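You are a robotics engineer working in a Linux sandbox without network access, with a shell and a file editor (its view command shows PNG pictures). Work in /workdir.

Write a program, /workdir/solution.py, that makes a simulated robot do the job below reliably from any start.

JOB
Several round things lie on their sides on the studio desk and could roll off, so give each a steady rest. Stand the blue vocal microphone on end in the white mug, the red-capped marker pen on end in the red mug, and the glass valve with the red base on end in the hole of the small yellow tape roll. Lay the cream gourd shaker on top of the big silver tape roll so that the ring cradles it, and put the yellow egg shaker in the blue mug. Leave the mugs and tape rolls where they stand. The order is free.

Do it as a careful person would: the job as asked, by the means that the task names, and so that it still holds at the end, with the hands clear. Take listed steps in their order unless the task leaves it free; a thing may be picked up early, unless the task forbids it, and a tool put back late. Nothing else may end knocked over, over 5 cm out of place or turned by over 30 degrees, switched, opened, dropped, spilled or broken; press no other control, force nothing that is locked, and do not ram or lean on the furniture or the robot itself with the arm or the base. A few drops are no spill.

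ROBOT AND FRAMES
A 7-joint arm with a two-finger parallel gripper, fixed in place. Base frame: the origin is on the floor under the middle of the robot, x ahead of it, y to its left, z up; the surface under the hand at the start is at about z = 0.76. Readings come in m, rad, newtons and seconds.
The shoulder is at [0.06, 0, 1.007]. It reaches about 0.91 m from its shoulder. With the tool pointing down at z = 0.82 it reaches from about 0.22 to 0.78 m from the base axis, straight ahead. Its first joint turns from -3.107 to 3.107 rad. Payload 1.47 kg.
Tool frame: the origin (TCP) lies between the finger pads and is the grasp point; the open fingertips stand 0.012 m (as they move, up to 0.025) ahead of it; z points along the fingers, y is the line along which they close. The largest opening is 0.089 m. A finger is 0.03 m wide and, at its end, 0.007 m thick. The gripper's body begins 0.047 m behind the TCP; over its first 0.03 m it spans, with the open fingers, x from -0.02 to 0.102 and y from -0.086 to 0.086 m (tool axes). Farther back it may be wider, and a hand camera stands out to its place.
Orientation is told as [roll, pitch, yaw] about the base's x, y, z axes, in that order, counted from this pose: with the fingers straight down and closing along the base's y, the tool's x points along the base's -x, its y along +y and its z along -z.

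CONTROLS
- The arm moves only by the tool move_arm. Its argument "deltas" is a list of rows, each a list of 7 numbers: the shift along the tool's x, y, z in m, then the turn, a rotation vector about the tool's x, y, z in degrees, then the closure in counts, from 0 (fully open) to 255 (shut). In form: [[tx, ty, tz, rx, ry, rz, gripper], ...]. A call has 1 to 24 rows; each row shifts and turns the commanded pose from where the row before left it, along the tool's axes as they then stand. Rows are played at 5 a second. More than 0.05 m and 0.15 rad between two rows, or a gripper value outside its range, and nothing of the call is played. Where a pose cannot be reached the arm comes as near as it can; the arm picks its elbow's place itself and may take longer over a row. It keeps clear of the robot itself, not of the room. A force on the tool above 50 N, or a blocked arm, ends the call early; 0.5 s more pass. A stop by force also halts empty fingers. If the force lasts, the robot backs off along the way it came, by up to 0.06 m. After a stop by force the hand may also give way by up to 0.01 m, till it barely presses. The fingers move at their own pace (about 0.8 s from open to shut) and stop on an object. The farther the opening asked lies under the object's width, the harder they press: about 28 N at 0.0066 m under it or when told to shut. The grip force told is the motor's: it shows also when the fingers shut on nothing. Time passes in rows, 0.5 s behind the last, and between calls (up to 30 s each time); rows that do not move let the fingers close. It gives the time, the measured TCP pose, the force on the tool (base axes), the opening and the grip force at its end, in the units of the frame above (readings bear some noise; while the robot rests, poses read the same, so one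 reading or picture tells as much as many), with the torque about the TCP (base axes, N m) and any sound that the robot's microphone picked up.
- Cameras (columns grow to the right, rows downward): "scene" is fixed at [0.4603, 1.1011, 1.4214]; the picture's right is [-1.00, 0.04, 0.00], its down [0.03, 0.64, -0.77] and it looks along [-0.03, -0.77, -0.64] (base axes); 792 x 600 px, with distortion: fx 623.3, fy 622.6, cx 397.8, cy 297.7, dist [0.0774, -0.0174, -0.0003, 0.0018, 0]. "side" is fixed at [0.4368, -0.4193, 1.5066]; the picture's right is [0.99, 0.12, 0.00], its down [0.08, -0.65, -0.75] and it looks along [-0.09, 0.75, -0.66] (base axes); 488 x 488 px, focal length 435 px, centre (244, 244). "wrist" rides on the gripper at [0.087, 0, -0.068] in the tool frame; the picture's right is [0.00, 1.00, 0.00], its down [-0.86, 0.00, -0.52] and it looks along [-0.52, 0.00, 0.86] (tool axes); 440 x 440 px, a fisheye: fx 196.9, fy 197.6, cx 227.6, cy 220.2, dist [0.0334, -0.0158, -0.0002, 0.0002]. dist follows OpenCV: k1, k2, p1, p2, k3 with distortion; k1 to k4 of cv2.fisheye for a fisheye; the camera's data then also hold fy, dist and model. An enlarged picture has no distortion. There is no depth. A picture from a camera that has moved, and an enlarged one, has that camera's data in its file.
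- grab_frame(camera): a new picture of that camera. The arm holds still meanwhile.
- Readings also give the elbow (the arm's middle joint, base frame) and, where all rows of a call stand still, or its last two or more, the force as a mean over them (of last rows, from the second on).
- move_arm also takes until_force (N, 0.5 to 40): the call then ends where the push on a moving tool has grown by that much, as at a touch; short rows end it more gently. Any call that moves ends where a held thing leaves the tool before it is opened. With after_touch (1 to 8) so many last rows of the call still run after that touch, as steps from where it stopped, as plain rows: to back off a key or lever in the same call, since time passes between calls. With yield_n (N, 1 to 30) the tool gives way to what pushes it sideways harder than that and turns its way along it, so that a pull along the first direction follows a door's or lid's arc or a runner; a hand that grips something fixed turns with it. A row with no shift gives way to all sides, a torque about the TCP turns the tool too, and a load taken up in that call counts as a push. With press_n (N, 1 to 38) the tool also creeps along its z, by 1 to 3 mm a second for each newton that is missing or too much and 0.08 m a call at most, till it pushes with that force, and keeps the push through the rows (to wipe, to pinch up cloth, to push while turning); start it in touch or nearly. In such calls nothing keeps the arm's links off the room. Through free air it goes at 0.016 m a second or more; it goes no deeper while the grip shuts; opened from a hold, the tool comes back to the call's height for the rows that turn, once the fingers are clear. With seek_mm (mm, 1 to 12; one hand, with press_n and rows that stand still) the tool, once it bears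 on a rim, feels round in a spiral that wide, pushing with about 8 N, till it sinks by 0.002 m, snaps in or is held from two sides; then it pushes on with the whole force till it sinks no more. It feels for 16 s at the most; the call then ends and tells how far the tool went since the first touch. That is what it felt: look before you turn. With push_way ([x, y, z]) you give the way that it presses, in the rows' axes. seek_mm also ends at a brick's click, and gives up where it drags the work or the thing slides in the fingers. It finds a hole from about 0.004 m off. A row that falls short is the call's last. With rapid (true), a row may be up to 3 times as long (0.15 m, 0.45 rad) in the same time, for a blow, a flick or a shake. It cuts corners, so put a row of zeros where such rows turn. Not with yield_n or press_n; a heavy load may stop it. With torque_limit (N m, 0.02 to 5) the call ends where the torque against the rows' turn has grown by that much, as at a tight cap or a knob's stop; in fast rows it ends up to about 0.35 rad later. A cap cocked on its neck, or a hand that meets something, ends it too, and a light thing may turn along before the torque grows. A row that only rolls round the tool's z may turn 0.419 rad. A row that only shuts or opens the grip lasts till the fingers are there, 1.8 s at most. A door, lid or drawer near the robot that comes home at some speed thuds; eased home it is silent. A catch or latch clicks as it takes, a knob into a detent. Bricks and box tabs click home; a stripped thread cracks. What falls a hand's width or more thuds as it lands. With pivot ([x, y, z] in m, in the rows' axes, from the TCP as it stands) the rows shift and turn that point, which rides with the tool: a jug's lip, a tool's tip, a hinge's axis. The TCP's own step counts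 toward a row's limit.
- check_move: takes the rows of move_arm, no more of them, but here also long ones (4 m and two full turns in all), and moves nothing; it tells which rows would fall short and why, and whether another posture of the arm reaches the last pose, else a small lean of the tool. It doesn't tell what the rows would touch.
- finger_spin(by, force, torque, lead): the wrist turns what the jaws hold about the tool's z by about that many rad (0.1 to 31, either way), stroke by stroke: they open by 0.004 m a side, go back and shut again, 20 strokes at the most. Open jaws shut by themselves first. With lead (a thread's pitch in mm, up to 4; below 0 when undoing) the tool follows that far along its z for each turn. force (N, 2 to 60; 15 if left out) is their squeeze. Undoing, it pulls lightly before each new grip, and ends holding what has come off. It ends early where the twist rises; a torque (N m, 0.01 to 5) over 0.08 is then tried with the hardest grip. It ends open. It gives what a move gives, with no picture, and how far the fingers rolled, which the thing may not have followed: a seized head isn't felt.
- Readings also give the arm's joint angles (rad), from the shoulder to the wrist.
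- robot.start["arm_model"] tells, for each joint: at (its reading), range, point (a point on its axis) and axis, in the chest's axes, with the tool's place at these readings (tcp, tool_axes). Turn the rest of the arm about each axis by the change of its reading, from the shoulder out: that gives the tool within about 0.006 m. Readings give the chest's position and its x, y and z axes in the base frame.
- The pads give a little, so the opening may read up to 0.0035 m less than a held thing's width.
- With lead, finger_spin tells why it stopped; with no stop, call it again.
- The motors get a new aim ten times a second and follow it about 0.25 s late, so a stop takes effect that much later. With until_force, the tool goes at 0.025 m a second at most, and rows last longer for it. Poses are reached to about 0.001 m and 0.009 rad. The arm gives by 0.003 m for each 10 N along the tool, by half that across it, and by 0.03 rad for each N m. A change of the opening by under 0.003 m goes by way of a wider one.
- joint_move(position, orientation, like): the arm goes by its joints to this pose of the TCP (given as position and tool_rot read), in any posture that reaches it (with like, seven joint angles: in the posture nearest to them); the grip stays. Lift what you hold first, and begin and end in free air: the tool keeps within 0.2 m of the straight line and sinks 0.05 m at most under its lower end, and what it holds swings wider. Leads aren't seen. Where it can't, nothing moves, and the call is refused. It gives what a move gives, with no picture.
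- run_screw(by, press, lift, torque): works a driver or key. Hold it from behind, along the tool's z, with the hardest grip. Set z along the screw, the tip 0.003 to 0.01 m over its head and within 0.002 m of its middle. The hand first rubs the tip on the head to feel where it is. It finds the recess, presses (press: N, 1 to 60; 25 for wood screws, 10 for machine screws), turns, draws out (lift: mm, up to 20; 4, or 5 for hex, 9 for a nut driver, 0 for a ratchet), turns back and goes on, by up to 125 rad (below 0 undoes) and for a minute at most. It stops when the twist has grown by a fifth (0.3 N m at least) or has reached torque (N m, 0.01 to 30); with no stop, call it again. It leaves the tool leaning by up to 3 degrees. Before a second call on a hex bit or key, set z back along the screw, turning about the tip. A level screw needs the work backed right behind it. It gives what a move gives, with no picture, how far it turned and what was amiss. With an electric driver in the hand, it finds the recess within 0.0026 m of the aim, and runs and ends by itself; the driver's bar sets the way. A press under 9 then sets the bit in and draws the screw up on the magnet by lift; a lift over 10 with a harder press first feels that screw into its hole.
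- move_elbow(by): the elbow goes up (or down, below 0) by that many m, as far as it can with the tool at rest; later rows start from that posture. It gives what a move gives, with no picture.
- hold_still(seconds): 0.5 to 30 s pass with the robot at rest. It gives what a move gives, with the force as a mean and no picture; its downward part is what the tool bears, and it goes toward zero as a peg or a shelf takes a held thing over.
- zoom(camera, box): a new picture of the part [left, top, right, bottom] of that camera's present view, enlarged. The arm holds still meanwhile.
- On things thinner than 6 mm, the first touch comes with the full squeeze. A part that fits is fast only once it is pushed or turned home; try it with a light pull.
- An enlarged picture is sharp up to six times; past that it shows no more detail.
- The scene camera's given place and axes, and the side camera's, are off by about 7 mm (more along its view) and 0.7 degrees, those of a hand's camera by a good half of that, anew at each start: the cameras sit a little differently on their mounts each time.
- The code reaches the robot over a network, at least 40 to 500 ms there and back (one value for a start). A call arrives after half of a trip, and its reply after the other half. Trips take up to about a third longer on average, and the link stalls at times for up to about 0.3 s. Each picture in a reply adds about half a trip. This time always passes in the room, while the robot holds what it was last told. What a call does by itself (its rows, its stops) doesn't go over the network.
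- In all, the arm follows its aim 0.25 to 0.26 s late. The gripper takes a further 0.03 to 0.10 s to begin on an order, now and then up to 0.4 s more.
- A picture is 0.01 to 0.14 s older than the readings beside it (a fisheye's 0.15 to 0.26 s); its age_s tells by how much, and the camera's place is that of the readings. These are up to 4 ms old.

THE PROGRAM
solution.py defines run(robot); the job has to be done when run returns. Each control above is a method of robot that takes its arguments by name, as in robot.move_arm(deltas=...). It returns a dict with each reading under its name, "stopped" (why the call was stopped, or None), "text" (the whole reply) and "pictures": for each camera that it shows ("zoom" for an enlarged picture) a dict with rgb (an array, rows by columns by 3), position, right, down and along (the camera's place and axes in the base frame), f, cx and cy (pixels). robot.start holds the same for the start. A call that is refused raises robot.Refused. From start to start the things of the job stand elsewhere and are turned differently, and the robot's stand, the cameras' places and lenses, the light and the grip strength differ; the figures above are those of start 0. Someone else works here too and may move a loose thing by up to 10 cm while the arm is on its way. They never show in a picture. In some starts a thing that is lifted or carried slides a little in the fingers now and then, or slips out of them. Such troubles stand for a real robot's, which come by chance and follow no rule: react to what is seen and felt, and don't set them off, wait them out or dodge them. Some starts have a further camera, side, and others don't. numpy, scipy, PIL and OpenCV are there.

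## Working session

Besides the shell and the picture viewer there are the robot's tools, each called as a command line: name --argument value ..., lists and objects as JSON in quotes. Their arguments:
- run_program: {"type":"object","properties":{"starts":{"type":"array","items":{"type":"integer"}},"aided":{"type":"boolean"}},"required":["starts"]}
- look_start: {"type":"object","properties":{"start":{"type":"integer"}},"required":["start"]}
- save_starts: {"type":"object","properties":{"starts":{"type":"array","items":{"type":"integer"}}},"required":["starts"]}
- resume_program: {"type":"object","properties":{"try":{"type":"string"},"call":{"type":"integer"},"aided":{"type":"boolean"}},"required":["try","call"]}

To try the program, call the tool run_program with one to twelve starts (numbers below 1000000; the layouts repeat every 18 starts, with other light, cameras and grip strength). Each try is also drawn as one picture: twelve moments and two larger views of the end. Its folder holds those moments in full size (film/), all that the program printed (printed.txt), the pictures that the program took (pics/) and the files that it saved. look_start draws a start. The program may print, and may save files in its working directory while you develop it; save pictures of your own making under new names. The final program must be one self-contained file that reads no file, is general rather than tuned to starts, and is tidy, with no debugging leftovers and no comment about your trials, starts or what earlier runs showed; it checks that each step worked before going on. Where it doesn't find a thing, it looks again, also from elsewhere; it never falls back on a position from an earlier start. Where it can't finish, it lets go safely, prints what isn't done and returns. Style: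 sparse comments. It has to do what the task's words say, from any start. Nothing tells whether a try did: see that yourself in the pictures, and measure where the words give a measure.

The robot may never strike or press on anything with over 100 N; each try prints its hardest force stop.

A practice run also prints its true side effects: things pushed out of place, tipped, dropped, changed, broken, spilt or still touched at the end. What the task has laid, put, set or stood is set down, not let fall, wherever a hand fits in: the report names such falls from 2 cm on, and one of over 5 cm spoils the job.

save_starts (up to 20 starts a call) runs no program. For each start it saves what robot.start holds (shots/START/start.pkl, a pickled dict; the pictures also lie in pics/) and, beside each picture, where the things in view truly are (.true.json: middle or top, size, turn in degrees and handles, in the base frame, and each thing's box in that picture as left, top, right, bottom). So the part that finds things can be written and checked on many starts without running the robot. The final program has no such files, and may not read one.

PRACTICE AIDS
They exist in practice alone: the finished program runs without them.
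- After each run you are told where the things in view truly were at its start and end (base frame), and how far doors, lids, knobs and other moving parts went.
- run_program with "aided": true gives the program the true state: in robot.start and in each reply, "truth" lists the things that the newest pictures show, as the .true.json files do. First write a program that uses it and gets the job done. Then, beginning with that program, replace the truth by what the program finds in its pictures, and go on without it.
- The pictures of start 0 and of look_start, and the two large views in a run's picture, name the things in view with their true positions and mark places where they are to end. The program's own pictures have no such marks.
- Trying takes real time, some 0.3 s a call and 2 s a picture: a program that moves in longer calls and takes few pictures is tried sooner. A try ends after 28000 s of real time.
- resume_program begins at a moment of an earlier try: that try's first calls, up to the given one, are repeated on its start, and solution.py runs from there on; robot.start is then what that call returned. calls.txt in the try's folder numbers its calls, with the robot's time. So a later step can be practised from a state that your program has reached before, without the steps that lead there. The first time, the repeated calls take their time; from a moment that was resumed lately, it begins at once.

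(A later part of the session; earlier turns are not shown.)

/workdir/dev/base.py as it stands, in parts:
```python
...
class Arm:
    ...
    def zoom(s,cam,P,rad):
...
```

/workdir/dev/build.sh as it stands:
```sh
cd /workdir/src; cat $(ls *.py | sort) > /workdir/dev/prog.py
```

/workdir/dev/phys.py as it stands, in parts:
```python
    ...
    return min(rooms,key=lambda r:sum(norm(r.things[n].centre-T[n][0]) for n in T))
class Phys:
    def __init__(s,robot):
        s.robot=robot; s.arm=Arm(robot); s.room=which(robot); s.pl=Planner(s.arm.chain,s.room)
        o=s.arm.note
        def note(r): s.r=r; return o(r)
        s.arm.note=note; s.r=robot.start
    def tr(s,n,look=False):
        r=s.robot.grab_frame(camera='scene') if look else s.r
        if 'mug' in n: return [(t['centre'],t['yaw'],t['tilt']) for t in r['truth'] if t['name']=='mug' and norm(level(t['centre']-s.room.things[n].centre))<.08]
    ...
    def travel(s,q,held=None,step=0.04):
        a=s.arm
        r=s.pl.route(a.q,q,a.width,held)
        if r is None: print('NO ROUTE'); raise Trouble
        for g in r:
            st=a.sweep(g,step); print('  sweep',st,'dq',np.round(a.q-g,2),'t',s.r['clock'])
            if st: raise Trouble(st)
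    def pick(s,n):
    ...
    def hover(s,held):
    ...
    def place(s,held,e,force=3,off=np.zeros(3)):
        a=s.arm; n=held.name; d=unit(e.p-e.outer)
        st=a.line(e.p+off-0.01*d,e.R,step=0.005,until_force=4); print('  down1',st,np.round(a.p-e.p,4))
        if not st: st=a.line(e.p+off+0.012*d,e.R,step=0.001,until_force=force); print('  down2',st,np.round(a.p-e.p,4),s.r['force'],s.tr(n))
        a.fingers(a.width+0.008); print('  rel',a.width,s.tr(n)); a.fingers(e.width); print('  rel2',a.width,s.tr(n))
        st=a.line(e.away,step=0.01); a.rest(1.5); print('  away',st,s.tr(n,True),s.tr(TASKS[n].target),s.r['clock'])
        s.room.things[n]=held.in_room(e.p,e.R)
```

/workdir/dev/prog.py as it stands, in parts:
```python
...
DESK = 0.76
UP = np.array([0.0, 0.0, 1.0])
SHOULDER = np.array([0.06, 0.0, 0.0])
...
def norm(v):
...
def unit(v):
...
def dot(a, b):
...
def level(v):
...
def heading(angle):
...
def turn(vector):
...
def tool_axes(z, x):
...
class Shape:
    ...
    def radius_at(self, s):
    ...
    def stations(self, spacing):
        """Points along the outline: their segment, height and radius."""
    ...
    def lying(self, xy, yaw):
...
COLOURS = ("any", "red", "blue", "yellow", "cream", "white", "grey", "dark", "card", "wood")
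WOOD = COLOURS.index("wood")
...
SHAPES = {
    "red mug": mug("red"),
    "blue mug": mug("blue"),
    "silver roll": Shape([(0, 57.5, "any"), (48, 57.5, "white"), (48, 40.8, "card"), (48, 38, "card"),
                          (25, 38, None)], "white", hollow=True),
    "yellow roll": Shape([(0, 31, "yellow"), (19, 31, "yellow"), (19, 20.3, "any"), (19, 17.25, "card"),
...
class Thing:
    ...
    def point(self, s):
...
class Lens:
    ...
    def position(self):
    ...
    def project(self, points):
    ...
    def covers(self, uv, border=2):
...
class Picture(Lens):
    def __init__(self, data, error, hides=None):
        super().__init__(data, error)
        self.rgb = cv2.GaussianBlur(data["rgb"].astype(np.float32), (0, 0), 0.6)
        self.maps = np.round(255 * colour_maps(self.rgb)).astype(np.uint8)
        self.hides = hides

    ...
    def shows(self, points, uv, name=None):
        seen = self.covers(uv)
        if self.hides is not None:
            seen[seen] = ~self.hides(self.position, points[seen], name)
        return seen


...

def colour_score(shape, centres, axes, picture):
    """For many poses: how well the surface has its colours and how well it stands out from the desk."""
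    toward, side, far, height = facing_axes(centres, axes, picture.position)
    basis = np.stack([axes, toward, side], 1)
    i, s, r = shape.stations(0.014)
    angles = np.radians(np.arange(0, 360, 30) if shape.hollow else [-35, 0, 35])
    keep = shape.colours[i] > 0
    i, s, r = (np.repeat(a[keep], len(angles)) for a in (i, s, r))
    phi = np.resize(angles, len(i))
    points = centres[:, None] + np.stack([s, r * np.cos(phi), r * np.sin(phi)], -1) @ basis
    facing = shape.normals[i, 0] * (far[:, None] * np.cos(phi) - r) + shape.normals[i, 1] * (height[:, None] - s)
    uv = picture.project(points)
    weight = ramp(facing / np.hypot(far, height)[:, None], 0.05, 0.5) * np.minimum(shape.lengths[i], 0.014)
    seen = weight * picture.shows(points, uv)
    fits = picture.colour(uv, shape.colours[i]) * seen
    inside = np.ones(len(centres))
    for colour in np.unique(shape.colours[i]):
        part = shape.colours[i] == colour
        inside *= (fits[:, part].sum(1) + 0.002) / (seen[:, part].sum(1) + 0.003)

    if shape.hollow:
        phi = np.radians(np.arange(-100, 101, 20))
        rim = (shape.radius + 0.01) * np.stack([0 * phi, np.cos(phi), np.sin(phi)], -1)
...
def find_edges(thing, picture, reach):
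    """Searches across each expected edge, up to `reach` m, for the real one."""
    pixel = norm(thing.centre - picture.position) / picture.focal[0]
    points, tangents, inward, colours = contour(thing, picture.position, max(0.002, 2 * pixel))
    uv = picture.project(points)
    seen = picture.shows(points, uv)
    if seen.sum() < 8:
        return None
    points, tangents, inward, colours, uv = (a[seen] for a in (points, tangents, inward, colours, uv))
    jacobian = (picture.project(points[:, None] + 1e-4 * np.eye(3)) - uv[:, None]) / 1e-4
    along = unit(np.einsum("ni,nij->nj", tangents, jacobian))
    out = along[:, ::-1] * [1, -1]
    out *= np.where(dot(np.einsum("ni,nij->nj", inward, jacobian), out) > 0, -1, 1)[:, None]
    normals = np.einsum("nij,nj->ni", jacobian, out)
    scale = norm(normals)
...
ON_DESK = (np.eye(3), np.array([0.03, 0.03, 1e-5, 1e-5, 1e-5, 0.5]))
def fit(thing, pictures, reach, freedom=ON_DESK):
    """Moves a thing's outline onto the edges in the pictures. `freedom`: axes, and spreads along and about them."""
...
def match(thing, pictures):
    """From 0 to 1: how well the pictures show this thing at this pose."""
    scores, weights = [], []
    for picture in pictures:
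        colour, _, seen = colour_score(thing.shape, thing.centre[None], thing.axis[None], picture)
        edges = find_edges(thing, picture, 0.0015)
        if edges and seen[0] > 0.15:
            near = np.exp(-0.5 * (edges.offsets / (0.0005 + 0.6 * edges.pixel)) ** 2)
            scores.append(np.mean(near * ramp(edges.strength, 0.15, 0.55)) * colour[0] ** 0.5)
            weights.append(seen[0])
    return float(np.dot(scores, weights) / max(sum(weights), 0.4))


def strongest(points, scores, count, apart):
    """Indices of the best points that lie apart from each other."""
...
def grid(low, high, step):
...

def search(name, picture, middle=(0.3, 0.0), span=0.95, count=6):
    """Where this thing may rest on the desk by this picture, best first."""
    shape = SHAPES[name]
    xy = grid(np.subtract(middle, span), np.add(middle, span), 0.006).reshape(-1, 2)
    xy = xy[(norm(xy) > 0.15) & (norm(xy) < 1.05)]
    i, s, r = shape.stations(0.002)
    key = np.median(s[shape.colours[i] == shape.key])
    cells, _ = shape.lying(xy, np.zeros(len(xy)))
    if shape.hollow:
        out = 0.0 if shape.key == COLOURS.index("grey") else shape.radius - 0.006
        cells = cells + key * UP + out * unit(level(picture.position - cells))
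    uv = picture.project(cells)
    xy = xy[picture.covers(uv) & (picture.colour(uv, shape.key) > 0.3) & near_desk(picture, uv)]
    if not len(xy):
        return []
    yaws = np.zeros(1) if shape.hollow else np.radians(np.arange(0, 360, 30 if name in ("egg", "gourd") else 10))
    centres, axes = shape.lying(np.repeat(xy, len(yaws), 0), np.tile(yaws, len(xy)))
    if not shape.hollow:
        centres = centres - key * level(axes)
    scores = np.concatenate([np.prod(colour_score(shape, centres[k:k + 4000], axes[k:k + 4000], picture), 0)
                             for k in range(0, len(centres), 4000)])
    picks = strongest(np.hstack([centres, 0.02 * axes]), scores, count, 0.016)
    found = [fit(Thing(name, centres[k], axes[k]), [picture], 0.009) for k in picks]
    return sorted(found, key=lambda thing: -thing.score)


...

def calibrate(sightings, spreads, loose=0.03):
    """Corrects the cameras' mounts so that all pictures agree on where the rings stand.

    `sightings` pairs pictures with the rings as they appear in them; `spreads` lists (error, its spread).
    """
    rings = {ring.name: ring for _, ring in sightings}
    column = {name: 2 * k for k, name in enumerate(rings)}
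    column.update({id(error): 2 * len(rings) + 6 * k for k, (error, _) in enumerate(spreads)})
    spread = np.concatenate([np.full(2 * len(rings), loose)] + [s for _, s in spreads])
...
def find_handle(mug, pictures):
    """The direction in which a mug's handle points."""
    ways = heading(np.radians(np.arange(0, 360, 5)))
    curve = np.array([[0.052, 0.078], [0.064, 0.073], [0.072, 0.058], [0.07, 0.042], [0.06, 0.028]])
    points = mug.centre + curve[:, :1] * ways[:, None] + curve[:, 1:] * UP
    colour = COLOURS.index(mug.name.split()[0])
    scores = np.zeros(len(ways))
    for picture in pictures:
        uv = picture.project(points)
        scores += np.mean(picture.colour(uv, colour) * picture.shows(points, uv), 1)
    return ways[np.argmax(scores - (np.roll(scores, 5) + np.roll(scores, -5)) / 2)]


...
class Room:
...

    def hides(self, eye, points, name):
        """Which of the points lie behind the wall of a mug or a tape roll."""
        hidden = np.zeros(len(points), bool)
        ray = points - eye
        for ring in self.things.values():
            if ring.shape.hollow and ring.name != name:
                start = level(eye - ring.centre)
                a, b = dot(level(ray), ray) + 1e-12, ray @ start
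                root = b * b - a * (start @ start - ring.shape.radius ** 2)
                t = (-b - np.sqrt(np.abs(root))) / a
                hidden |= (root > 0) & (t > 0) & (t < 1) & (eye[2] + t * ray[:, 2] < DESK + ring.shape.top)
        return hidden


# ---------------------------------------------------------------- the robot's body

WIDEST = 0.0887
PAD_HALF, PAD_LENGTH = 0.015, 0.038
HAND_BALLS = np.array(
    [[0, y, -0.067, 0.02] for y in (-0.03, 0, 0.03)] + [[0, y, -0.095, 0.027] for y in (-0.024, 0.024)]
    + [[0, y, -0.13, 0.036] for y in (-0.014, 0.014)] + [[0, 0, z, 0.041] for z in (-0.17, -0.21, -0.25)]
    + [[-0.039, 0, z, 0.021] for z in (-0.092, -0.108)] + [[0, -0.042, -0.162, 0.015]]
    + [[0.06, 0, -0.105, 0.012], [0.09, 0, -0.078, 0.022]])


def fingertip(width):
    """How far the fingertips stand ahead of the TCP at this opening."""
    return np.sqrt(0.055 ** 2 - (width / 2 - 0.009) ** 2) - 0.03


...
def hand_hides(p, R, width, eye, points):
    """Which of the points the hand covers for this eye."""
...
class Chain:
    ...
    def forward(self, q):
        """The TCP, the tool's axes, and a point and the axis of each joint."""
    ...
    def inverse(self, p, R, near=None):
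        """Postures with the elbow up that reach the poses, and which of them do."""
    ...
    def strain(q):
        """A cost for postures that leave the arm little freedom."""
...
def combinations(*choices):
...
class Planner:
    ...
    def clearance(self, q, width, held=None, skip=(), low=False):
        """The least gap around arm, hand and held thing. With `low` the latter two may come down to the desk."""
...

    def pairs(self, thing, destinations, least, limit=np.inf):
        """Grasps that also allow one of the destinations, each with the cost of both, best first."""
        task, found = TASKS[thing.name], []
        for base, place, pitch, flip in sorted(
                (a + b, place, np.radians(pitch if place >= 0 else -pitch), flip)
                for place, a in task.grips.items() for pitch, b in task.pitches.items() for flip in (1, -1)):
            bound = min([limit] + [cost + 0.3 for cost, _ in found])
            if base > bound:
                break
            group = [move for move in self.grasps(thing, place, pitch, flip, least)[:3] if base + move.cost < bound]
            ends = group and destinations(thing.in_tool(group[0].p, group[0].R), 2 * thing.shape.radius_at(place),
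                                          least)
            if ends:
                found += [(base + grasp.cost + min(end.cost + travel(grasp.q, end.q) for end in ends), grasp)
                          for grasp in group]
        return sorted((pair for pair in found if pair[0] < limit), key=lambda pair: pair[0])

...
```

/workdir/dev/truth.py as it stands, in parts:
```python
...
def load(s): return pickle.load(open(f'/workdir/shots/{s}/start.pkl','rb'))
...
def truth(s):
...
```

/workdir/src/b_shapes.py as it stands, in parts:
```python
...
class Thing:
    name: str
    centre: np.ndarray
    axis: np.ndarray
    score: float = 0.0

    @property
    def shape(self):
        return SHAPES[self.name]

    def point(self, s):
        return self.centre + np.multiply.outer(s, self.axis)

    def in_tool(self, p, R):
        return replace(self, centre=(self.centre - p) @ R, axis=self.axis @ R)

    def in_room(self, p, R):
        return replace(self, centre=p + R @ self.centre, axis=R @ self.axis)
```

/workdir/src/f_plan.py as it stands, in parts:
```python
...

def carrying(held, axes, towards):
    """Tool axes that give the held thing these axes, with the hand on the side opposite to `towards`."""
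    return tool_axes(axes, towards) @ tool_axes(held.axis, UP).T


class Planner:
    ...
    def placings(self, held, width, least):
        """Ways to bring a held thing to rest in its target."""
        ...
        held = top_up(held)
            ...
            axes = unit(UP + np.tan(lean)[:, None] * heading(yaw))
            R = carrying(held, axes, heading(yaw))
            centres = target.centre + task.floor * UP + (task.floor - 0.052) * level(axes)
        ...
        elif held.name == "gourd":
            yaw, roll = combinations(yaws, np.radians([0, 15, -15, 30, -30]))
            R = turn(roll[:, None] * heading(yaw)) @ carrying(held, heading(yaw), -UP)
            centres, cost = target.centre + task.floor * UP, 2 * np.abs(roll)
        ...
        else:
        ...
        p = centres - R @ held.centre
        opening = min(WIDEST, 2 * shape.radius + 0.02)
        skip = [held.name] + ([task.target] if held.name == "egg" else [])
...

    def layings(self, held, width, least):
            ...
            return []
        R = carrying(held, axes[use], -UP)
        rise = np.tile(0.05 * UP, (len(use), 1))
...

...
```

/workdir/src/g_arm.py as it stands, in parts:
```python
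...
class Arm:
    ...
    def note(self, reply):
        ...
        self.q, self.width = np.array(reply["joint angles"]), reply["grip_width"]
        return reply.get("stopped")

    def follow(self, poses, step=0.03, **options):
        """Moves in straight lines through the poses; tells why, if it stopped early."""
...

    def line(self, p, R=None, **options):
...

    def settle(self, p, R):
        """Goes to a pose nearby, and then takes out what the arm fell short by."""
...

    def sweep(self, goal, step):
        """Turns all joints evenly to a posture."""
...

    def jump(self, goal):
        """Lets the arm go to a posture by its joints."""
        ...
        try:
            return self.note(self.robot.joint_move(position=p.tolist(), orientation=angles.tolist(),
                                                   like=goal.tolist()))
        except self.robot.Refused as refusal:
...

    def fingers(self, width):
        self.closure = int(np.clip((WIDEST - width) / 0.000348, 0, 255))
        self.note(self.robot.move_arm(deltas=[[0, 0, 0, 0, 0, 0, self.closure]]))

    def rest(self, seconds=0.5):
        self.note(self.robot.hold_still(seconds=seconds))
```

```bash
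cd /workdir; sed -n '55,90p' runs/009_start0/calls.txt | cut -c1-200 | paste - - -; sed -n '55,84p' runs/008_start0/calls.txt | paste - - -; du -sh runs/009_start0; ls runs/009_start0
```

```text
55 133.9 s move_arm	56 136.1 s move_arm	57 137.1 s move_arm
58 140.7 s move_arm	59 142.5 s move_arm	60 144.2 s move_arm
61 146.7 s move_arm	62 147.8 s move_arm	63 149.5 s move_arm
64 150.3 s move_arm	65 151.5 s move_arm	66 152.6 s move_arm
67 153.9 s move_arm	68 155.6 s move_arm	69 157.6 s move_arm
70 159.8 s hold_still	71 159.8 s grab_frame	72 163.1 s move_arm
73 168.7 s move_arm	74 169.8 s move_arm	75 170.5 s move_arm
76 174.0 s move_arm	77 175.5 s move_arm	78 177.1 s move_arm
79 180.4 s move_arm	80 182.9 s move_arm	81 183.8 s move_arm
82 184.7 s move_arm	83 185.6 s move_arm	84 186.8 s hold_still
85 186.9 s grab_frame	86 188.2 s hold_still	87 189.1 s move_arm
88 190.0 s move_arm	89 191.8 s move_arm	90 197.4 s move_arm
55 135.3 s move_arm	56 136.8 s move_arm	57 137.7 s move_arm
58 141.3 s move_arm	59 143.1 s move_arm	60 144.5 s move_arm
61 151.4 s move_arm	62 152.7 s move_arm	63 154.3 s move_arm
64 155.2 s move_arm	65 159.8 s move_arm	66 163.7 s move_arm
67 164.8 s move_arm	68 166.1 s move_arm	69 168.1 s move_arm
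70 170.2 s hold_still	71 170.4 s grab_frame	72 173.7 s move_arm
73 179.1 s move_arm	74 180.2 s move_arm	75 181.0 s move_arm
76 184.5 s move_arm	77 185.8 s move_arm	78 187.2 s move_arm
79 190.5 s move_arm	80 193.6 s move_arm	81 194.4 s move_arm
82 195.3 s move_arm	83 196.2 s move_arm	84 198.0 s move_arm
4.9M	runs/009_start0
calls.txt
film
film.png
pics
printed.txt
solution.py
```

```bash
cd /workdir; export OPENBLAS_NUM_THREADS=1; rm -rf runs/009_start0; python3 - <<'E'
f='src/g_arm.py'; s=open(f).read()
a=s.index("    def follow("); b=s.index("    def settle(")
s=s[:a]+'''    def line(self, p, R=None, step=0.03, **options):
        """Moves in a straight line; tells why, if it stopped early."""
        shift, twist = p - self.p, Rotation.from_matrix(np.eye(3) if R is None else R @ self.R.T).as_rotvec()
        count = int(max(norm(shift) / step, norm(twist) / max(3.5 * step, 0.02))) + 1
        poses = [(self.p + t * shift, turn(t * twist) @ self.R) for t in np.arange(1, count + 1) / count]
        for first in range(0, count, 24):
            part = poses[first:first + 24]
            rows = [[*((p1 - p0) @ R0).tolist(), *Rotation.from_matrix(R0.T @ R1).as_rotvec(degrees=True).tolist(),
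                     self.closure] for (p0, R0), (p1, R1) in zip([(self.p, self.R)] + part, part)]
            stopped = self.order(self.robot.move_arm, deltas=rows, **options)
            if stopped or norm(self.p - part[-1][0]) > 0.012:
                return stopped or "fell short"
        return None

'''+s[b:]
a=s.index("    def sweep("); b=s.index("    def jump(")
s=s[:a]+s[b:]
a=s.index("        try:\n            return self.note(self.robot.joint_move"); b=s.index("    def fingers(")
s=s[:a]+'''        return self.order(self.robot.joint_move, position=p.tolist(), orientation=angles.tolist(), like=goal.tolist())

'''+s[b:]
s=s.replace('''        return reply.get("stopped")
''','''
    def order(self, control, **arguments):
        try:
            reply = control(**arguments)
        except self.robot.Refused as refusal:
            return str(refusal)
        self.note(reply)
        return reply["stopped"]
''')
s=s.replace("self.note(self.robot.move_arm(deltas=[[0, 0, 0, 0, 0, 0, self.closure]]))","self.order(self.robot.move_arm, deltas=[[0, 0, 0, 0, 0, 0, self.closure]])")
s=s.replace("self.note(self.robot.hold_still(seconds=seconds))","self.order(self.robot.hold_still, seconds=seconds)")
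open(f,'w').write(s)

f='src/b_shapes.py'; s=open(f).read()
s=s.replace("    score: float = 0.0\n","    score: float = 0.0\n    side: tuple = (0.0, 0.0, 1.0)   # the side that was on top as it lay\n")
s=s.replace("axis=self.axis @ R)","axis=self.axis @ R, side=self.side @ R)").replace("axis=R @ self.axis)","axis=R @ self.axis, side=R @ self.side)")
open(f,'w').write(s)

f='src/f_plan.py'; s=open(f).read()
s=s.replace('''def carrying(held, axes, towards):
    """Tool axes that give the held thing these axes, with the hand on the side opposite to `towards`."""
    return tool_axes(axes, towards) @ tool_axes(held.axis, UP).T
''','''def carrying(held, axes, sides):
    """Tool axes that give the held thing these axes, and turn its upper side these ways."""
    return tool_axes(axes, sides) @ tool_axes(held.axis, np.asarray(held.side)).T
''')
s=s.replace("R = carrying(held, axes, heading(yaw))","R = carrying(replace(held, side=UP), axes, heading(yaw))")
s=s.replace("np.radians([0, 15, -15, 30, -30]))\n            R = turn(roll[:, None] * heading(yaw)) @ carrying(held, heading(yaw), -UP)","np.radians([0, 45, -45]))   # it has eight flat sides\n            R = turn(roll[:, None] * heading(yaw)) @ carrying(held, heading(yaw), UP)")
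s=s.replace("R = carrying(held, axes[use], -UP)","R = carrying(held, axes[use], UP)")
s=s.replace("opening = min(WIDEST, 2 * shape.radius + 0.02)","opening = min(WIDEST, width + 0.005 if held.name == \"egg\" else 2 * shape.radius + 0.02)")
open(f,'w').write(s)

f='dev/phys.py'; s=open(f).read()
s=s.replace("st=a.sweep(g,step); print('  sweep',st,'dq',np.round(a.q-g,2),'t',s.r['clock'])","q0=a.q; a.rest(); t0=s.r['clock']; st=a.jump(g); print('  jump',st,'dq',np.round(a.q-g,2),'span',np.abs(g-q0).max().round(2),'dt',round(s.r['clock']-t0,1))")
s=s.replace("class Phys:","from guard import Guard\nclass Phys:")
s=s.replace("a.fingers(a.width+0.008)","a.fingers(a.width+0.005)")
open(f,'w').write(s)
E
cat > dev/guard.py <<'E'
import time,signal
class Overdue(BaseException): pass
class Guard:
    """Development wrapper: ends a try that takes too long or makes too many calls."""
    def __init__(s,robot,seconds=900,calls=700):
        s._r=robot; s._t=time.time(); s._n=0; s._lim=(seconds,calls); s.start=robot.start; s.Refused=robot.Refused; s.last=robot.start
        try:
            def boom(*a): raise Overdue('alarm')
            signal.signal(signal.SIGALRM,boom); signal.alarm(int(seconds)+60)
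        except Exception as e: print('no alarm',e)
    def __getattr__(s,name):
        f=getattr(s._r,name)
        def call(**k):
            s._n+=1
            if time.time()-s._t>s._lim[0] or s._n>s._lim[1]: raise Overdue(f'{s._n} calls {time.time()-s._t:.0f}s')
            s.last=f(**k); return s.last
        return call
E
sh dev/build.sh
cat > solution.py <<'E'
import sys; sys.path.insert(0,'/workdir/dev')
from phys import *
def run(robot):
    robot=Guard(robot,400,200)
    P=Phys(robot); a=P.arm
    held=P.pick('valve'); e=P.hover(held)
    robot.grab_frame(camera='scene'); a.rest()
    R=e.R; v=np.array(P.tr('valve')[0][0]); ring=np.array(P.tr('yellow roll')[0][0]); print(v,ring)
    seat=a.p+level(ring-v)+UP*(0.807-v[2])
    for d in ([0,0],[1,0],[-1,0],[0,1],[0,-1],[2,0],[-2,0],[0,2],[0,-2],[3,0],[-3,0],[0,4],[0,-4],[6,0],[-6,0],[0,8],[0,0]):
        off=np.array([*d,0])/1000
        a.settle(seat+off+0.022*UP,R)
        st=a.line(seat+off-0.003*UP,R,step=0.0011,until_force=2)
        print(d,bool(st),np.round((a.p-seat)*1000,1),P.r['force'],P.tr('valve')[0][::2],P.tr('yellow roll')[0][0])
        a.line(a.p+0.015*UP,R,step=0.005)
E
```

```text
(no output)
```

run_program --starts '[1]' --aided true

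```text
start 1: the program ran to its end; ended at 151 s after 81 calls; force stops 0; side effects: valve red is still touched; picture: runs/010_start1/film.png
truly, at the start (base frame, m): gourd shaker middle [0.829, 0.068, 0.795], turned 115.0 degrees; duct tape middle [0.515, 0.04, 0.784], turned 134.0 degrees; egg shaker middle [0.307, 0.34, 0.781], turned -97.0 degrees; mug middle [0.549, 0.608, 0.807], turned 45.0 degrees; marker pen middle [0.322, 0.463, 0.769], turned -21.0 degrees; mug middle [0.364, 0.19, 0.807], turned 21.0 degrees; vocal microphone middle [0.573, 0.421, 0.784], turned -128.0 degrees; mug middle [0.765, 0.305, 0.807], turned 20.0 degrees; amplifier valve middle [0.423, 0.321, 0.775], turned 126.0 degrees; insulating tape middle [0.593, 0.256, 0.769], turned -135.0 degrees
truly, at the end (base frame, m): gourd shaker middle [0.829, 0.068, 0.795], turned 115.0 degrees; duct tape middle [0.515, 0.04, 0.784], turned 134.0 degrees; egg shaker middle [0.307, 0.34, 0.781], turned -97.0 degrees; mug middle [0.549, 0.608, 0.807], turned 45.0 degrees; marker pen middle [0.322, 0.463, 0.769], turned -21.0 degrees; mug middle [0.364, 0.19, 0.807], turned 21.0 degrees; vocal microphone middle [0.573, 0.421, 0.784], turned -128.0 degrees; mug middle [0.765, 0.305, 0.807], turned 20.0 degrees; amplifier valve middle [0.592, 0.256, 0.83], turned 25.0 degrees; insulating tape middle [0.593, 0.256, 0.769], turned -135.0 degrees; desk writing board middle [0.463, 0.381, 0.679], slid to 0.0 (shut 0.0, open 0.32); transport remote save button middle [0.852, 0.207, 0.788], slid to -0.0 (shut 0.0, open 0.004); transport remote record button middle [0.876, 0.228, 0.788], slid to -0.0 (shut 0.0, open 0.004); transport remote tempo knob middle [0.893,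 0.189, 0.804], turned to 180.0 degrees (shut 0.0, open 270.0); transport remote play button middle [0.9, 0.249, 0.788], slid to -0.0 (shut 0.0, open 0.004); keyboard c six key middle [0.817, 0.509, 0.8], turned to -0.0 degrees (shut 0.0, open 2.0)
truly, parts that move: desk writing board slides from 0 (shut) to 320 (open) mm: 0 at the start, 0 to 0 on the way, 0 at the end; keyboard c six key turns from 0 (shut) to 2 (open) degrees: -0 at the start, -0 to -0 on the way, -0 at the end; keyboard b five key turns from 0 (shut) to 2 (open) degrees: -0 at the start, -0 to -0 on the way, -0 at the end; transport remote save button slides from 0 (shut) to 4 (open) mm: -0 at the start, -0 to -0 on the way, -0 at the end; keyboard a five key turns from 0 (shut) to 2 (open) degrees: -0 at the start, -0 to -0 on the way, -0 at the end; transport remote record button slides from 0 (shut) to 4 (open) mm: -0 at the start, -0 to -0 on the way, -0 at the end; right gooseneck lamp switch turns from 0 (shut) to 38 (open) degrees: 38 at the start, 38 to 38 on the way, 38 at the end; transport remote tempo knob turns from 0 (shut) to 270 (open) degrees: 180 at the start, 180 to 180 on the way, 180 at the end
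valve held [-0.0169 -0.      0.0219] [ 0.94 -0.   -0.34] truth [([0.423, 0.321, 0.775], 126.0, 0, [0.76, 0.791])]
  open 0.0546 0.0547
  jump None dq [-0.01  0.    0.01 -0.   -0.01 -0.    0.  ] span 2.44 dt 3.7
  approach None [ 0.0004  0.0006 -0.0001] [-0.2, 0.1, -0.1]
  closed 0.0308 27.9 [0.2, -0.4, 0.8] [([0.422, 0.32, 0.775], 126.0, 1, [0.759, 0.791])]
  lift None 0.0308 [0.1, 0.0, -1.0] [([0.427, 0.323, 0.804], 126.0, 1, [0.788, 0.82])] [0.427 0.324 0.804]
  jump None dq [ 0.01 -0.   -0.01  0.    0.01 -0.   -0.  ] span 1.08 dt 2.2
  jump None dq [ 0.02  0.   -0.03 -0.    0.02 -0.01 -0.  ] span 1.17 dt 2.4
  hover 0.0308 [([0.593, 0.256, 0.846], 29.0, 89, [0.798, 0.894])] [0.5928 0.2563 0.8469] [ 0.    -0.002  1.   ] [ 0.9   0.84 -0.06  1.43 -1.06  1.56  2.31]
[0.593 0.256 0.846] [0.593 0.256 0.769]
[0, 0] True [ 1.  -0.6  0.9] [-0.3, -0.3, 0.5] ([0.594, 0.255, 0.808], 89) [0.592, 0.256, 0.769]
[1, 0] True [ 1.4 -1.1  0.8] [-0.2, 0.1, 0.0] ([0.594, 0.255, 0.808], 89) [0.593, 0.256, 0.769]
[-1, 0] True [-0.4 -0.7  0.4] [0.3, -0.7, 0.3] ([0.593, 0.255, 0.808], 90) [0.593, 0.256, 0.769]
[0, 1] True [-0.2  2.2  8.4] [0.7, -0.4, -0.9] ([0.593, 0.258, 0.815], 90) [0.593, 0.256, 0.769]
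[0, -1] True [ 0.1 -0.3  0.6] [0.0, -0.3, 0.5] ([0.593, 0.256, 0.808], 89) [0.593, 0.256, 0.769]
[2, 0] True [ 3.2 -1.   8.9] [0.6, 0.3, 0.2] ([0.596, 0.255, 0.816], 89) [0.593, 0.256, 0.769]
[-2, 0] True [-1.6 -0.3  8.6] [0.0, -0.4, 0.8] ([0.591, 0.256, 0.815], 89) [0.593, 0.256, 0.769]
[0, 2] True [0.8 3.5 8.6] [-0.7, 0.2, 0.1] ([0.594, 0.26, 0.816], 89) [0.593, 0.256, 0.769]
[0, -2] True [ 0.2 -3.   8.6] [0.6, -1.5, 1.1] ([0.593, 0.253, 0.816], 90) [0.593, 0.256, 0.769]
[3, 0] True [ 3.  -0.7  8.5] [0.2, 0.0, 0.2] ([0.596, 0.255, 0.816], 90) [0.593, 0.256, 0.769]
[-3, 0] True [-2.6  0.4  8.4] [0.5, 0.3, 0.4] ([0.59, 0.256, 0.815], 89) [0.593, 0.256, 0.769]
[0, 4] True [-0.1  4.4  8.7] [0.5, 0.1, 0.0] ([0.593, 0.261, 0.816], 89) [0.593, 0.256, 0.769]
[0, -4] True [ 0.8 -2.9  8.6] [-0.7, 0.2, 0.3] ([0.593, 0.253, 0.816], 89) [0.593, 0.256, 0.769]
[6, 0] True [ 6.2 -1.6  8.8] [-0.1, 0.3, 1.1] ([0.599, 0.255, 0.816], 89) [0.593, 0.256, 0.769]
[-6, 0] True [-5.7  1.5  8.7] [0.4, -0.2, 0.0] ([0.587, 0.257, 0.816], 89) [0.593, 0.256, 0.769]
[0, 8] True [ 0.9  8.1 19.5] [-0.1, 0.0, 0.0] ([0.594, 0.264, 0.826], 90) [0.593, 0.256, 0.769]
[0, 0] True [ 0.4 -1.2  7.8] [-0.1, 0.3, 0.2] ([0.592, 0.256, 0.815], 89) [0.593, 0.256, 0.769]
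```

```bash
cd /workdir; cat > solution.py <<'E'
import sys; sys.path.insert(0,'/workdir/dev')
from phys import *
def run(robot):
    robot=Guard(robot,500,200)
    P=Phys(robot); a=P.arm
    held=P.pick('valve'); e=P.hover(held)
    robot.grab_frame(camera='scene'); a.rest()
    R=e.R
    for d,pn,sk in (([2,0],3,4),([0,2.5],3,4),([-3,0],6,5),([0,-3],2,5),([3,3],4,6),([-2,2],8,4),([0,4],3,6),([2,-2],1,4)):
        v=np.array(P.tr('valve')[0][0]); ring=np.array(P.tr('yellow roll')[0][0])
        seat=a.p+level(ring-v)+UP*(0.807-v[2])
        off=np.array([*d,0])/1000
        a.settle(seat+off+0.014*UP,R)
        st=a.line(seat+off-0.003*UP,R,step=0.0011,until_force=2)
        print(d,bool(st),np.round((a.p-seat)*1000,1),P.tr('valve')[0][::2],P.tr('yellow roll')[0][0]); t=P.r['clock']
        st=a.order(robot.move_arm,deltas=[[0,0,0,0,0,0,255]]*2,press_n=pn,seek_mm=sk,push_way=(-UP@a.R).tolist())
        print('   seek',pn,sk,round(P.r['clock']-t,1),str(st)[:150],np.round((a.p-seat)*1000,1),P.r['force'],P.tr('valve')[0][::2],P.tr('yellow roll')[0][0])
        a.line(a.p+0.015*UP,R,step=0.005)
    print(P.r['text'][:300])
E
```

```text
(no output)
```

run_program --starts '[2]' --aided true

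```text
start 2: the program ran to its end; ended at 108 s after 50 calls; force stops 0; side effects: valve red is still touched; picture: runs/011_start2/film.png
truly, at the start (base frame, m): gourd shaker middle [0.385, -0.373, 0.795], turned -82.0 degrees; duct tape middle [0.416, -0.181, 0.784], turned -96.0 degrees; egg shaker middle [0.523, 0.133, 0.781], turned -67.0 degrees; mug middle [0.873, 0.17, 0.807], turned 0.0 degrees; marker pen middle [0.741, 0.177, 0.769], turned 135.0 degrees; mug middle [0.432, 0.011, 0.807], turned -156.0 degrees; vocal microphone middle [0.811, 0.023, 0.784], turned -105.0 degrees; mug middle [0.773, -0.241, 0.807], turned 157.0 degrees; amplifier valve middle [0.407, 0.162, 0.775], turned 163.0 degrees; insulating tape middle [0.652, -0.089, 0.769], turned -167.0 degrees
truly, at the end (base frame, m): gourd shaker middle [0.385, -0.373, 0.795], turned -82.0 degrees; duct tape middle [0.416, -0.181, 0.784], turned -96.0 degrees; egg shaker middle [0.523, 0.133, 0.781], turned -67.0 degrees; mug middle [0.873, 0.17, 0.807], turned 0.0 degrees; marker pen middle [0.741, 0.177, 0.769], turned 135.0 degrees; mug middle [0.432, 0.011, 0.807], turned -156.0 degrees; vocal microphone middle [0.811, 0.023, 0.784], turned -105.0 degrees; mug middle [0.773, -0.241, 0.807], turned 157.0 degrees; amplifier valve middle [0.653, -0.078, 0.822], turned 6.0 degrees; insulating tape middle [0.654, -0.077, 0.769], turned -166.0 degrees; desk writing board middle [0.596, -0.008, 0.679], slid to 0.0 (shut 0.0, open 0.32); keyboard c six key middle [0.937, -0.168, 0.8], turned to -0.0 degrees (shut 0.0, open 2.0); keyboard b five key middle [0.96, -0.163, 0.8], turned to -0.0 degrees (shut 0.0, open 2.0); keyboard a five key middle [0.987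, -0.155, 0.8], turned to -0.0 degrees (shut 0.0, open 2.0); keyboard a sharp five key middle [0.974, -0.194, 0.808], turned to -0.0 degrees (shut 0.0, open 2.0); transport remote save button middle [0.749, -0.406, 0.788], slid to -0.0 (shut 0.0, open 0.004)
truly, parts that move: desk writing board slides from 0 (shut) to 320 (open) mm: 0 at the start, 0 to 0 on the way, 0 at the end; keyboard c six key turns from 0 (shut) to 2 (open) degrees: -0 at the start, -0 to -0 on the way, -0 at the end; keyboard b five key turns from 0 (shut) to 2 (open) degrees: -0 at the start, -0 to -0 on the way, -0 at the end; keyboard a sharp five key turns from 0 (shut) to 2 (open) degrees: -0 at the start, -0 to -0 on the way, -0 at the end; keyboard a five key turns from 0 (shut) to 2 (open) degrees: -0 at the start, -0 to -0 on the way, -0 at the end; transport remote save button slides from 0 (shut) to 4 (open) mm: -0 at the start, -0 to -0 on the way, -0 at the end
ld from two sides; the commanded pose is now the measured one [ 1.6 -0.8  0.5] [0.3, -0.6, 0.4] ([0.653, -0.09, 0.808], 90) [0.653, -0.09, 0.769]
[0, 2.5] True [0.8 2.6 8.9] ([0.654, -0.087, 0.815], 89) [0.653, -0.09, 0.769]
   seek 3 4 5.6 stopped in row 2: it sank and bears again, or is held from two sides; the commanded pose is now the measured one [1.  0.8 1.1] [-1.9, 1.0, 0.9] ([0.654, -0.089, 0.808], 90) [0.653, -0.09, 0.769]
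[-3, 0] True [-2.6 -0.2  8.3] ([0.65, -0.09, 0.816], 90) [0.653, -0.09, 0.769]
   seek 6 5 4.1 stopped in row 2: it sank and bears again, or is held from two sides; the commanded pose is now the measured one [-0.8 -0.5  0.4] [-0.3, -0.3, 0.2] ([0.651, -0.091, 0.808], 90) [0.651, -0.089, 0.769]
[0, -3] True [ 0.2 -3.   8.2] ([0.651, -0.092, 0.816], 90) [0.651, -0.089, 0.769]
   seek 2 5 5.5 stopped in row 2: it sank and bears again, or is held from two sides; the commanded pose is now the measured one [-0.3 -0.7  0.4] [-0.2, 0.0, 0.4] ([0.65, -0.09, 0.808], 89) [0.651, -0.089, 0.769]
[3, 3] True [2.6 3.1 9. ] ([0.654, -0.086, 0.816], 89) [0.651, -0.089, 0.769]
   seek 4 6 4.8 stopped in row 2: it sank and bears again, or is held from two sides; the commanded pose is now the measured one [1.  0.1 0.6] [-1.0, 0.6, 0.6] ([0.652, -0.089, 0.808], 89) [0.652, -0.089, 0.769]
[-2, 2] True [-1.8  1.7  8.6] ([0.65, -0.087, 0.816], 90) [0.652, -0.089, 0.769]
   seek 8 4 6.4 stopped in row 2: it sank and bears again, or is held from two sides; the commanded pose is now the measured one [-0.4  7.7  0.4] [-0.7, 0.3, 0.7] ([0.651, -0.081, 0.808], 90) [0.65, -0.081, 0.769]
[0, 4] True [0.2 5.3 8. ] ([0.651, -0.077, 0.815], 90) [0.65, -0.082, 0.769]
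   seek 3 6 7.7 stopped in row 2: it sank and bears again, or is held from two sides; the commanded pose is now the measured one [2.5 5.1 0.3] [0.5, -0.6, 0.6] ([0.653, -0.077, 0.808], 90) [0.653, -0.077, 0.769]
[2, -2] True [ 1.8 -0.8  8.1] ([0.655, -0.078, 0.816], 89) [0.653, -0.077, 0.769]
   seek 1 4 4.6 stopped in row 2: it sank and bears again, or is held from two sides; the commanded pose is now the measured one [ 0.9 -1.5  0.3] [-0.3, -0.2, -0.2] ([0.654, -0.078, 0.808], 89) [0.654, -0.077, 0.769]
clock: 107.6
position: [0.652, -0.0627, 0.8465]
tool_rot: [0.012, 1.049, 1.686]
force: [0.7, 0.2, -0.9]
torque: [0.0, 0.0, 0.01]
grip_width: 0.0307
gripper_force: 26.8
joint angles: [0.314, 0.709, -0.113, 1.639, -1.045, 1.251, 2.279]
elbow: [0.2826, 0.0652, 1.1961]
joints allow a turn about the tool
```

```bash
cd /workdir; export OPENBLAS_NUM_THREADS=1; python3 - <<'E'
f='src/c_vision.py'; s=open(f).read()
s=s.replace('''    def __init__(self, data, error, hides=None):''','''    def __init__(self, data, error, hides):''')
s=s.replace('''        seen = self.covers(uv)
        if self.hides is not None:
            seen[seen] = ~self.hides(self.position, points[seen], name)
        return seen
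''','''        seen = self.covers(uv)
        seen[seen] = ~self.hides(self.position, points[seen], name)
        return seen
''')
s=s.replace('''def colour_score(shape, centres, axes, picture):
    """For many poses: how well the surface has its colours and how well it stands out from the desk."""
''','''def colour_score(name, centres, axes, picture, hasty=False):
    """For many poses: how well the surface has its colours, whether it is on wood, and how much of it shows."""
    shape = SHAPES[name]
''')
s=s.replace("seen = weight * picture.shows(points, uv)\n    fits","seen = weight * (picture.covers(uv) if hasty else picture.shows(points, uv, name))\n    fits")
s=s.replace("    seen = picture.shows(points, uv)\n    if seen.sum() < 8","    seen = picture.shows(points, uv, thing.name)\n    if seen.sum() < 8")
s=s.replace("colour_score(thing.shape, thing.centre[None]","colour_score(thing.name, thing.centre[None]")
a=s.index("def search(name"); b=s.index("def calibrate(")
s=s[:a]+'''def best_poses(name, centres, axes, pictures, freedom, count):
    """Fits the most promising of many poses to the pictures, best first."""
    def promise(rows, hasty):
        colour, on_desk, seen = np.transpose([colour_score(name, centres[rows], axes[rows], picture, hasty)
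                                              for picture in pictures], (1, 0, 2))
        return np.sum(colour * seen * (on_desk if freedom is ON_DESK else 1), 0) / (seen.sum(0) + 0.3)

    rows = np.arange(len(centres))
    if len(rows) > 600:
        scores = np.concatenate([promise(part, True) for part in np.array_split(rows, len(rows) // 3000 + 1)])
        rows = np.argsort(-scores)[:600]
    size = min(SHAPES[name].radius, 0.02)
    picks = strongest(np.hstack([centres, 0.025 * axes])[rows], promise(rows, False), count, size) if len(rows) else []
    found = [fit(Thing(name, centres[k], axes[k]), pictures, 0.008, freedom) for k in rows[picks]]
    return sorted(found, key=lambda thing: -thing.score)


def search(name, pictures, middle, span, free=None, count=5):
    """Where this thing may rest on the desk, best first. `free` tells which points it can take up."""
    shape = SHAPES[name]
    xy = grid(middle[:2] - span, middle[:2] + span, 0.007 if shape.radius > 0.03 else 0.005).reshape(-1, 2)
    xy = xy[(norm(xy - middle[:2]) < span) & (norm(xy) > 0.15) & (norm(xy) < 1.05)]
    i, s, _ = shape.stations(0.002)
    key = np.median(s[shape.colours[i] == shape.key])
    cells, _ = shape.lying(xy, np.zeros(len(xy)))
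    votes, views = np.zeros((2, len(xy)))
    for picture in pictures:
        points = cells
        if shape.hollow:
            out = 0.0 if shape.key == COLOURS.index("grey") else shape.radius - 0.006
            points = cells + key * UP + out * unit(level(picture.position - cells))
        uv = picture.project(points)
        views += picture.covers(uv)
        votes += picture.covers(uv) * picture.colour(uv, shape.key) * near_desk(picture, uv)
    use = np.flatnonzero(votes > 0.3 * np.maximum(views, 1))
    yaws = np.radians([0] if shape.hollow else np.arange(0, 180 if name == "gourd" else 360,
                                                         20 if shape.radius > 0.021 > shape.top / 4 else 10))
    use = use[np.argsort(-votes[use])[:30000 // len(yaws)]]
    centres, axes = shape.lying(np.repeat(xy[use], len(yaws), 0), np.tile(yaws, len(use)))
    if not shape.hollow:
        centres = centres - key * level(axes)
    keep = free(centres) if free else slice(None)
    return best_poses(name, centres[keep], axes[keep], pictures, ON_DESK, count)


def near_desk(picture, uv):
    size = int(0.1 * picture.focal[0] / max(picture.position[2] - DESK, 0.1)) | 1
    u, v = np.clip(np.round(uv), 0, picture.size - 1).astype(int).T
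    return cv2.blur(picture.maps[..., WOOD], (size, size))[v, u] > 25


'''+s[b:]
open(f,'w').write(s)

f='src/d_room.py'; s=open(f).read()
a=s.index("    def hides(self")
s=s[:a]+'''    def hides(self, eye, points, name):
        """Which of the points lie behind other things than the named one."""
        hidden = np.zeros(len(points), bool)
        ray = points - eye
        for thing in self.things.values():
            shape = thing.shape
            if thing.name == name:
                continue
            if shape.hollow:
                start = level(eye - thing.centre)
                a, b = dot(level(ray), ray) + 1e-12, ray @ start
                root = b * b - a * (start @ start - shape.radius ** 2)
                t = (-b - np.sqrt(np.abs(root))) / a
                hidden |= (root > 0) & (t > 0) & (t < 1) & (eye[2] + t * ray[:, 2] < DESK + shape.top)
            else:
                radius = shape.radius_at(0.0)
                hidden |= rod_hides(thing.point(shape.foot + radius), thing.point(shape.top - radius), radius, eye, ray)
        return hidden


def rod_hides(a, b, radius, eye, ray):
    """Which of the rays from the eye pass through a rod with round ends."""
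    across = (b - a) - (ray @ (b - a) / dot(ray, ray))[:, None] * ray
    nearest = a - eye + np.clip(across @ (eye - a) / (dot(across, across) + 1e-12), 0, 1)[:, None] * (b - a)
    t = dot(nearest, ray) / dot(ray, ray)
    return (t > 0) & (t < 1) & (norm(nearest - t[:, None] * ray) < radius)


'''
s=s.replace("scores += np.mean(picture.colour(uv, colour) * picture.shows(points, uv), 1)","scores += np.mean((picture.colour(uv, colour) - 0.3) * picture.shows(points, uv), 1)")
open(f,'w').write(s)

f='src/e_body.py'; s=open(f).read()
s=s.replace("PAD_HALF, PAD_LENGTH = 0.015, 0.038\n","PAD_HALF, PAD_LENGTH = 0.015, 0.038\nCAMERA = np.array([0.087, 0.0, -0.068])\n")
open(f,'w').write(s)

f='src/f_plan.py'; s=open(f).read()
s=s.replace('''    def pairs(self''','''    def lookouts(self, point, distance, width, name=None):
        """Poses from which the wrist camera sees a point from above: their costs, postures and tool axes."""
        outward = np.arctan2(point[1], point[0] - SHOULDER[0])
        yaw, sight, lean, side = combinations(np.radians(np.arange(-150, 151, 30)), np.radians([0, 22]),
                                              np.radians([0, 15, 30, 45]), np.radians([0, 50, -50]))
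        ray = unit(np.tan(lean)[:, None] * heading(outward + side) - UP)
        R = tool_axes(ray, heading(outward + yaw)) @ turn(sight[:, None] * [0, 1, 0])
        q, ok = self.chain.inverse(point - distance * ray - R @ CAMERA, R)
        ok &= (self.clearance(q, width) > 0.035) & ((lean > 0) | (side == 0))
        ok[ok] = [not self.room.hides(point - distance * way, point[None], name)[0] for way in ray[ok]]
        return (3 * lean + self.chain.strain(q))[ok], q[ok], R[ok]

    def pairs(self''')
open(f,'w').write(s)
E
cat > src/h_eyes.py <<'E'
# ---------------------------------------------------------------- looking

class Eyes:
    def __init__(self, arm, room):
        self.arm, self.room = arm, room
        shown = arm.robot.start["pictures"]
        self.errors = {camera: np.zeros(6) for camera in shown}
        self.fixed = [camera for camera in shown if camera != "wrist"]
        self.latest = {camera: self.develop(camera, data) for camera, data in shown.items()}

    def develop(self, camera, data):
        p, R, width = self.arm.p, self.arm.R, self.arm.width
        joints = self.arm.chain.forward(self.arm.q[None])[2][0]
        links = [joints[1], joints[3], joints[5], p - 0.2 * R[:, 2]] if camera != "wrist" else []

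        def hides(eye, points, name):
            hidden = hand_hides(p, R, width, eye, points) | self.room.hides(eye, points, name)
            for a, b in zip(links, links[1:]):
                hidden |= rod_hides(a, b, 0.06, eye, points - eye)
            return hidden

        return Picture(data, self.errors[camera], hides)

    def frame(self, camera):
        if camera == "wrist":
            self.arm.rest()   # its pictures lag behind
        self.latest[camera] = self.develop(camera, self.arm.robot.grab_frame(camera=camera)["pictures"][camera])
        return self.latest[camera]

    def close_ups(self, cameras, point, radius):
        """Enlarged pictures of the space around a point; the wrist camera must not have moved since its frame."""
        pictures = []
        for camera in cameras:
            lens = self.latest[camera]
            uv = lens.project(point)
            half = np.clip(lens.focal[0] * radius / norm(point - lens.position), lens.size[0] / 12, lens.size[1] / 3)
            if lens.covers(uv):
                uv = np.clip(uv, half, lens.size - half)
                try:
                    reply = self.arm.robot.zoom(camera=camera, box=[*(uv - half).tolist(), *(uv + half).tolist()])
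                except self.arm.robot.Refused:
                    continue
                pictures.append(self.develop(camera, reply["pictures"]["zoom"]))
        return pictures


E
sh dev/build.sh
python3 - <<'E'
import sys; sys.path.insert(0,'/workdir/dev')
from prog import *; from truth import *
for s in range(18):
    st=load(s); T=truth(s); c=st['pictures']['scene']; aim=np.array(c['position'])+np.array(c['along'])*(DESK-c['position'][2])/c['along'][2]
    az=lambda p: round(np.degrees(np.arctan2(p[1],p[0]-.06)))
    A=[az(t[0]) for t in T.values()]
    print(s,az(aim),round(norm(level(aim)-SHOULDER),2),min(A),max(A),az(st['position']),np.round(c['position'],2),np.round(st['tool_rot'],2))
E
ls runs/008_start0/pics | head; df -h /workdir | tail -1
```

```text
0 39 0.48 9 74 79 [0.46 1.1  1.42] [0. 0. 0.]
1 28 0.51 5 60 44 [0.83 0.83 1.57] [0. 0. 0.]
2 -10 0.47 -49 25 22 [1.25 0.3  1.43] [0. 0. 0.]
3 18 0.38 4 67 -12 [0.82 0.98 1.43] [0. 0. 0.]
4 37 0.44 -15 54 45 [ 0.64 -0.54  1.53] [0. 0. 0.]
5 -4 0.45 -40 23 28 [ 0.18 -0.74  1.68] [0. 0. 0.]
6 25 0.42 7 67 85 [0.1  0.96 1.46] [0. 0. 0.]
7 30 0.43 9 59 84 [0.42 1.08 1.39] [0. 0. 0.]
8 -18 0.47 -50 10 -17 [0.9  0.42 1.56] [0. 0. 0.]
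9 38 0.43 -3 67 38 [0.47 1.   1.45] [0. 0. 0.]
10 27 0.65 2 70 30 [-0.32  0.38  1.38] [0. 0. 0.]
11 32 0.45 4 78 57 [0.9  0.86 1.61] [0. 0. 0.]
12 32 0.48 14 88 19 [-0.32  0.73  1.44] [0. 0. 0.]
13 23 0.66 2 63 70 [-0.08  0.71  1.44] [0. 0. 0.]
14 33 0.63 15 63 15 [-0.06  0.62  1.57] [0. 0. 0.]
15 46 0.39 1 63 -8 [1.09 0.12 1.67] [0. 0. 0.]
16 33 0.47 4 79 -3 [0.75 0.91 1.62] [0. 0. 0.]
17 26 0.36 0 76 7 [0.13 0.78 1.69] [0. 0. 0.]
000_scene.json
000_scene.png
000_side.json
000_side.png
000_wrist.json
000_wrist.png
022_scene.json
022_scene.png
046_scene.json
046_scene.png
/dev/vda        252G  1.6G   80G   2% /
```

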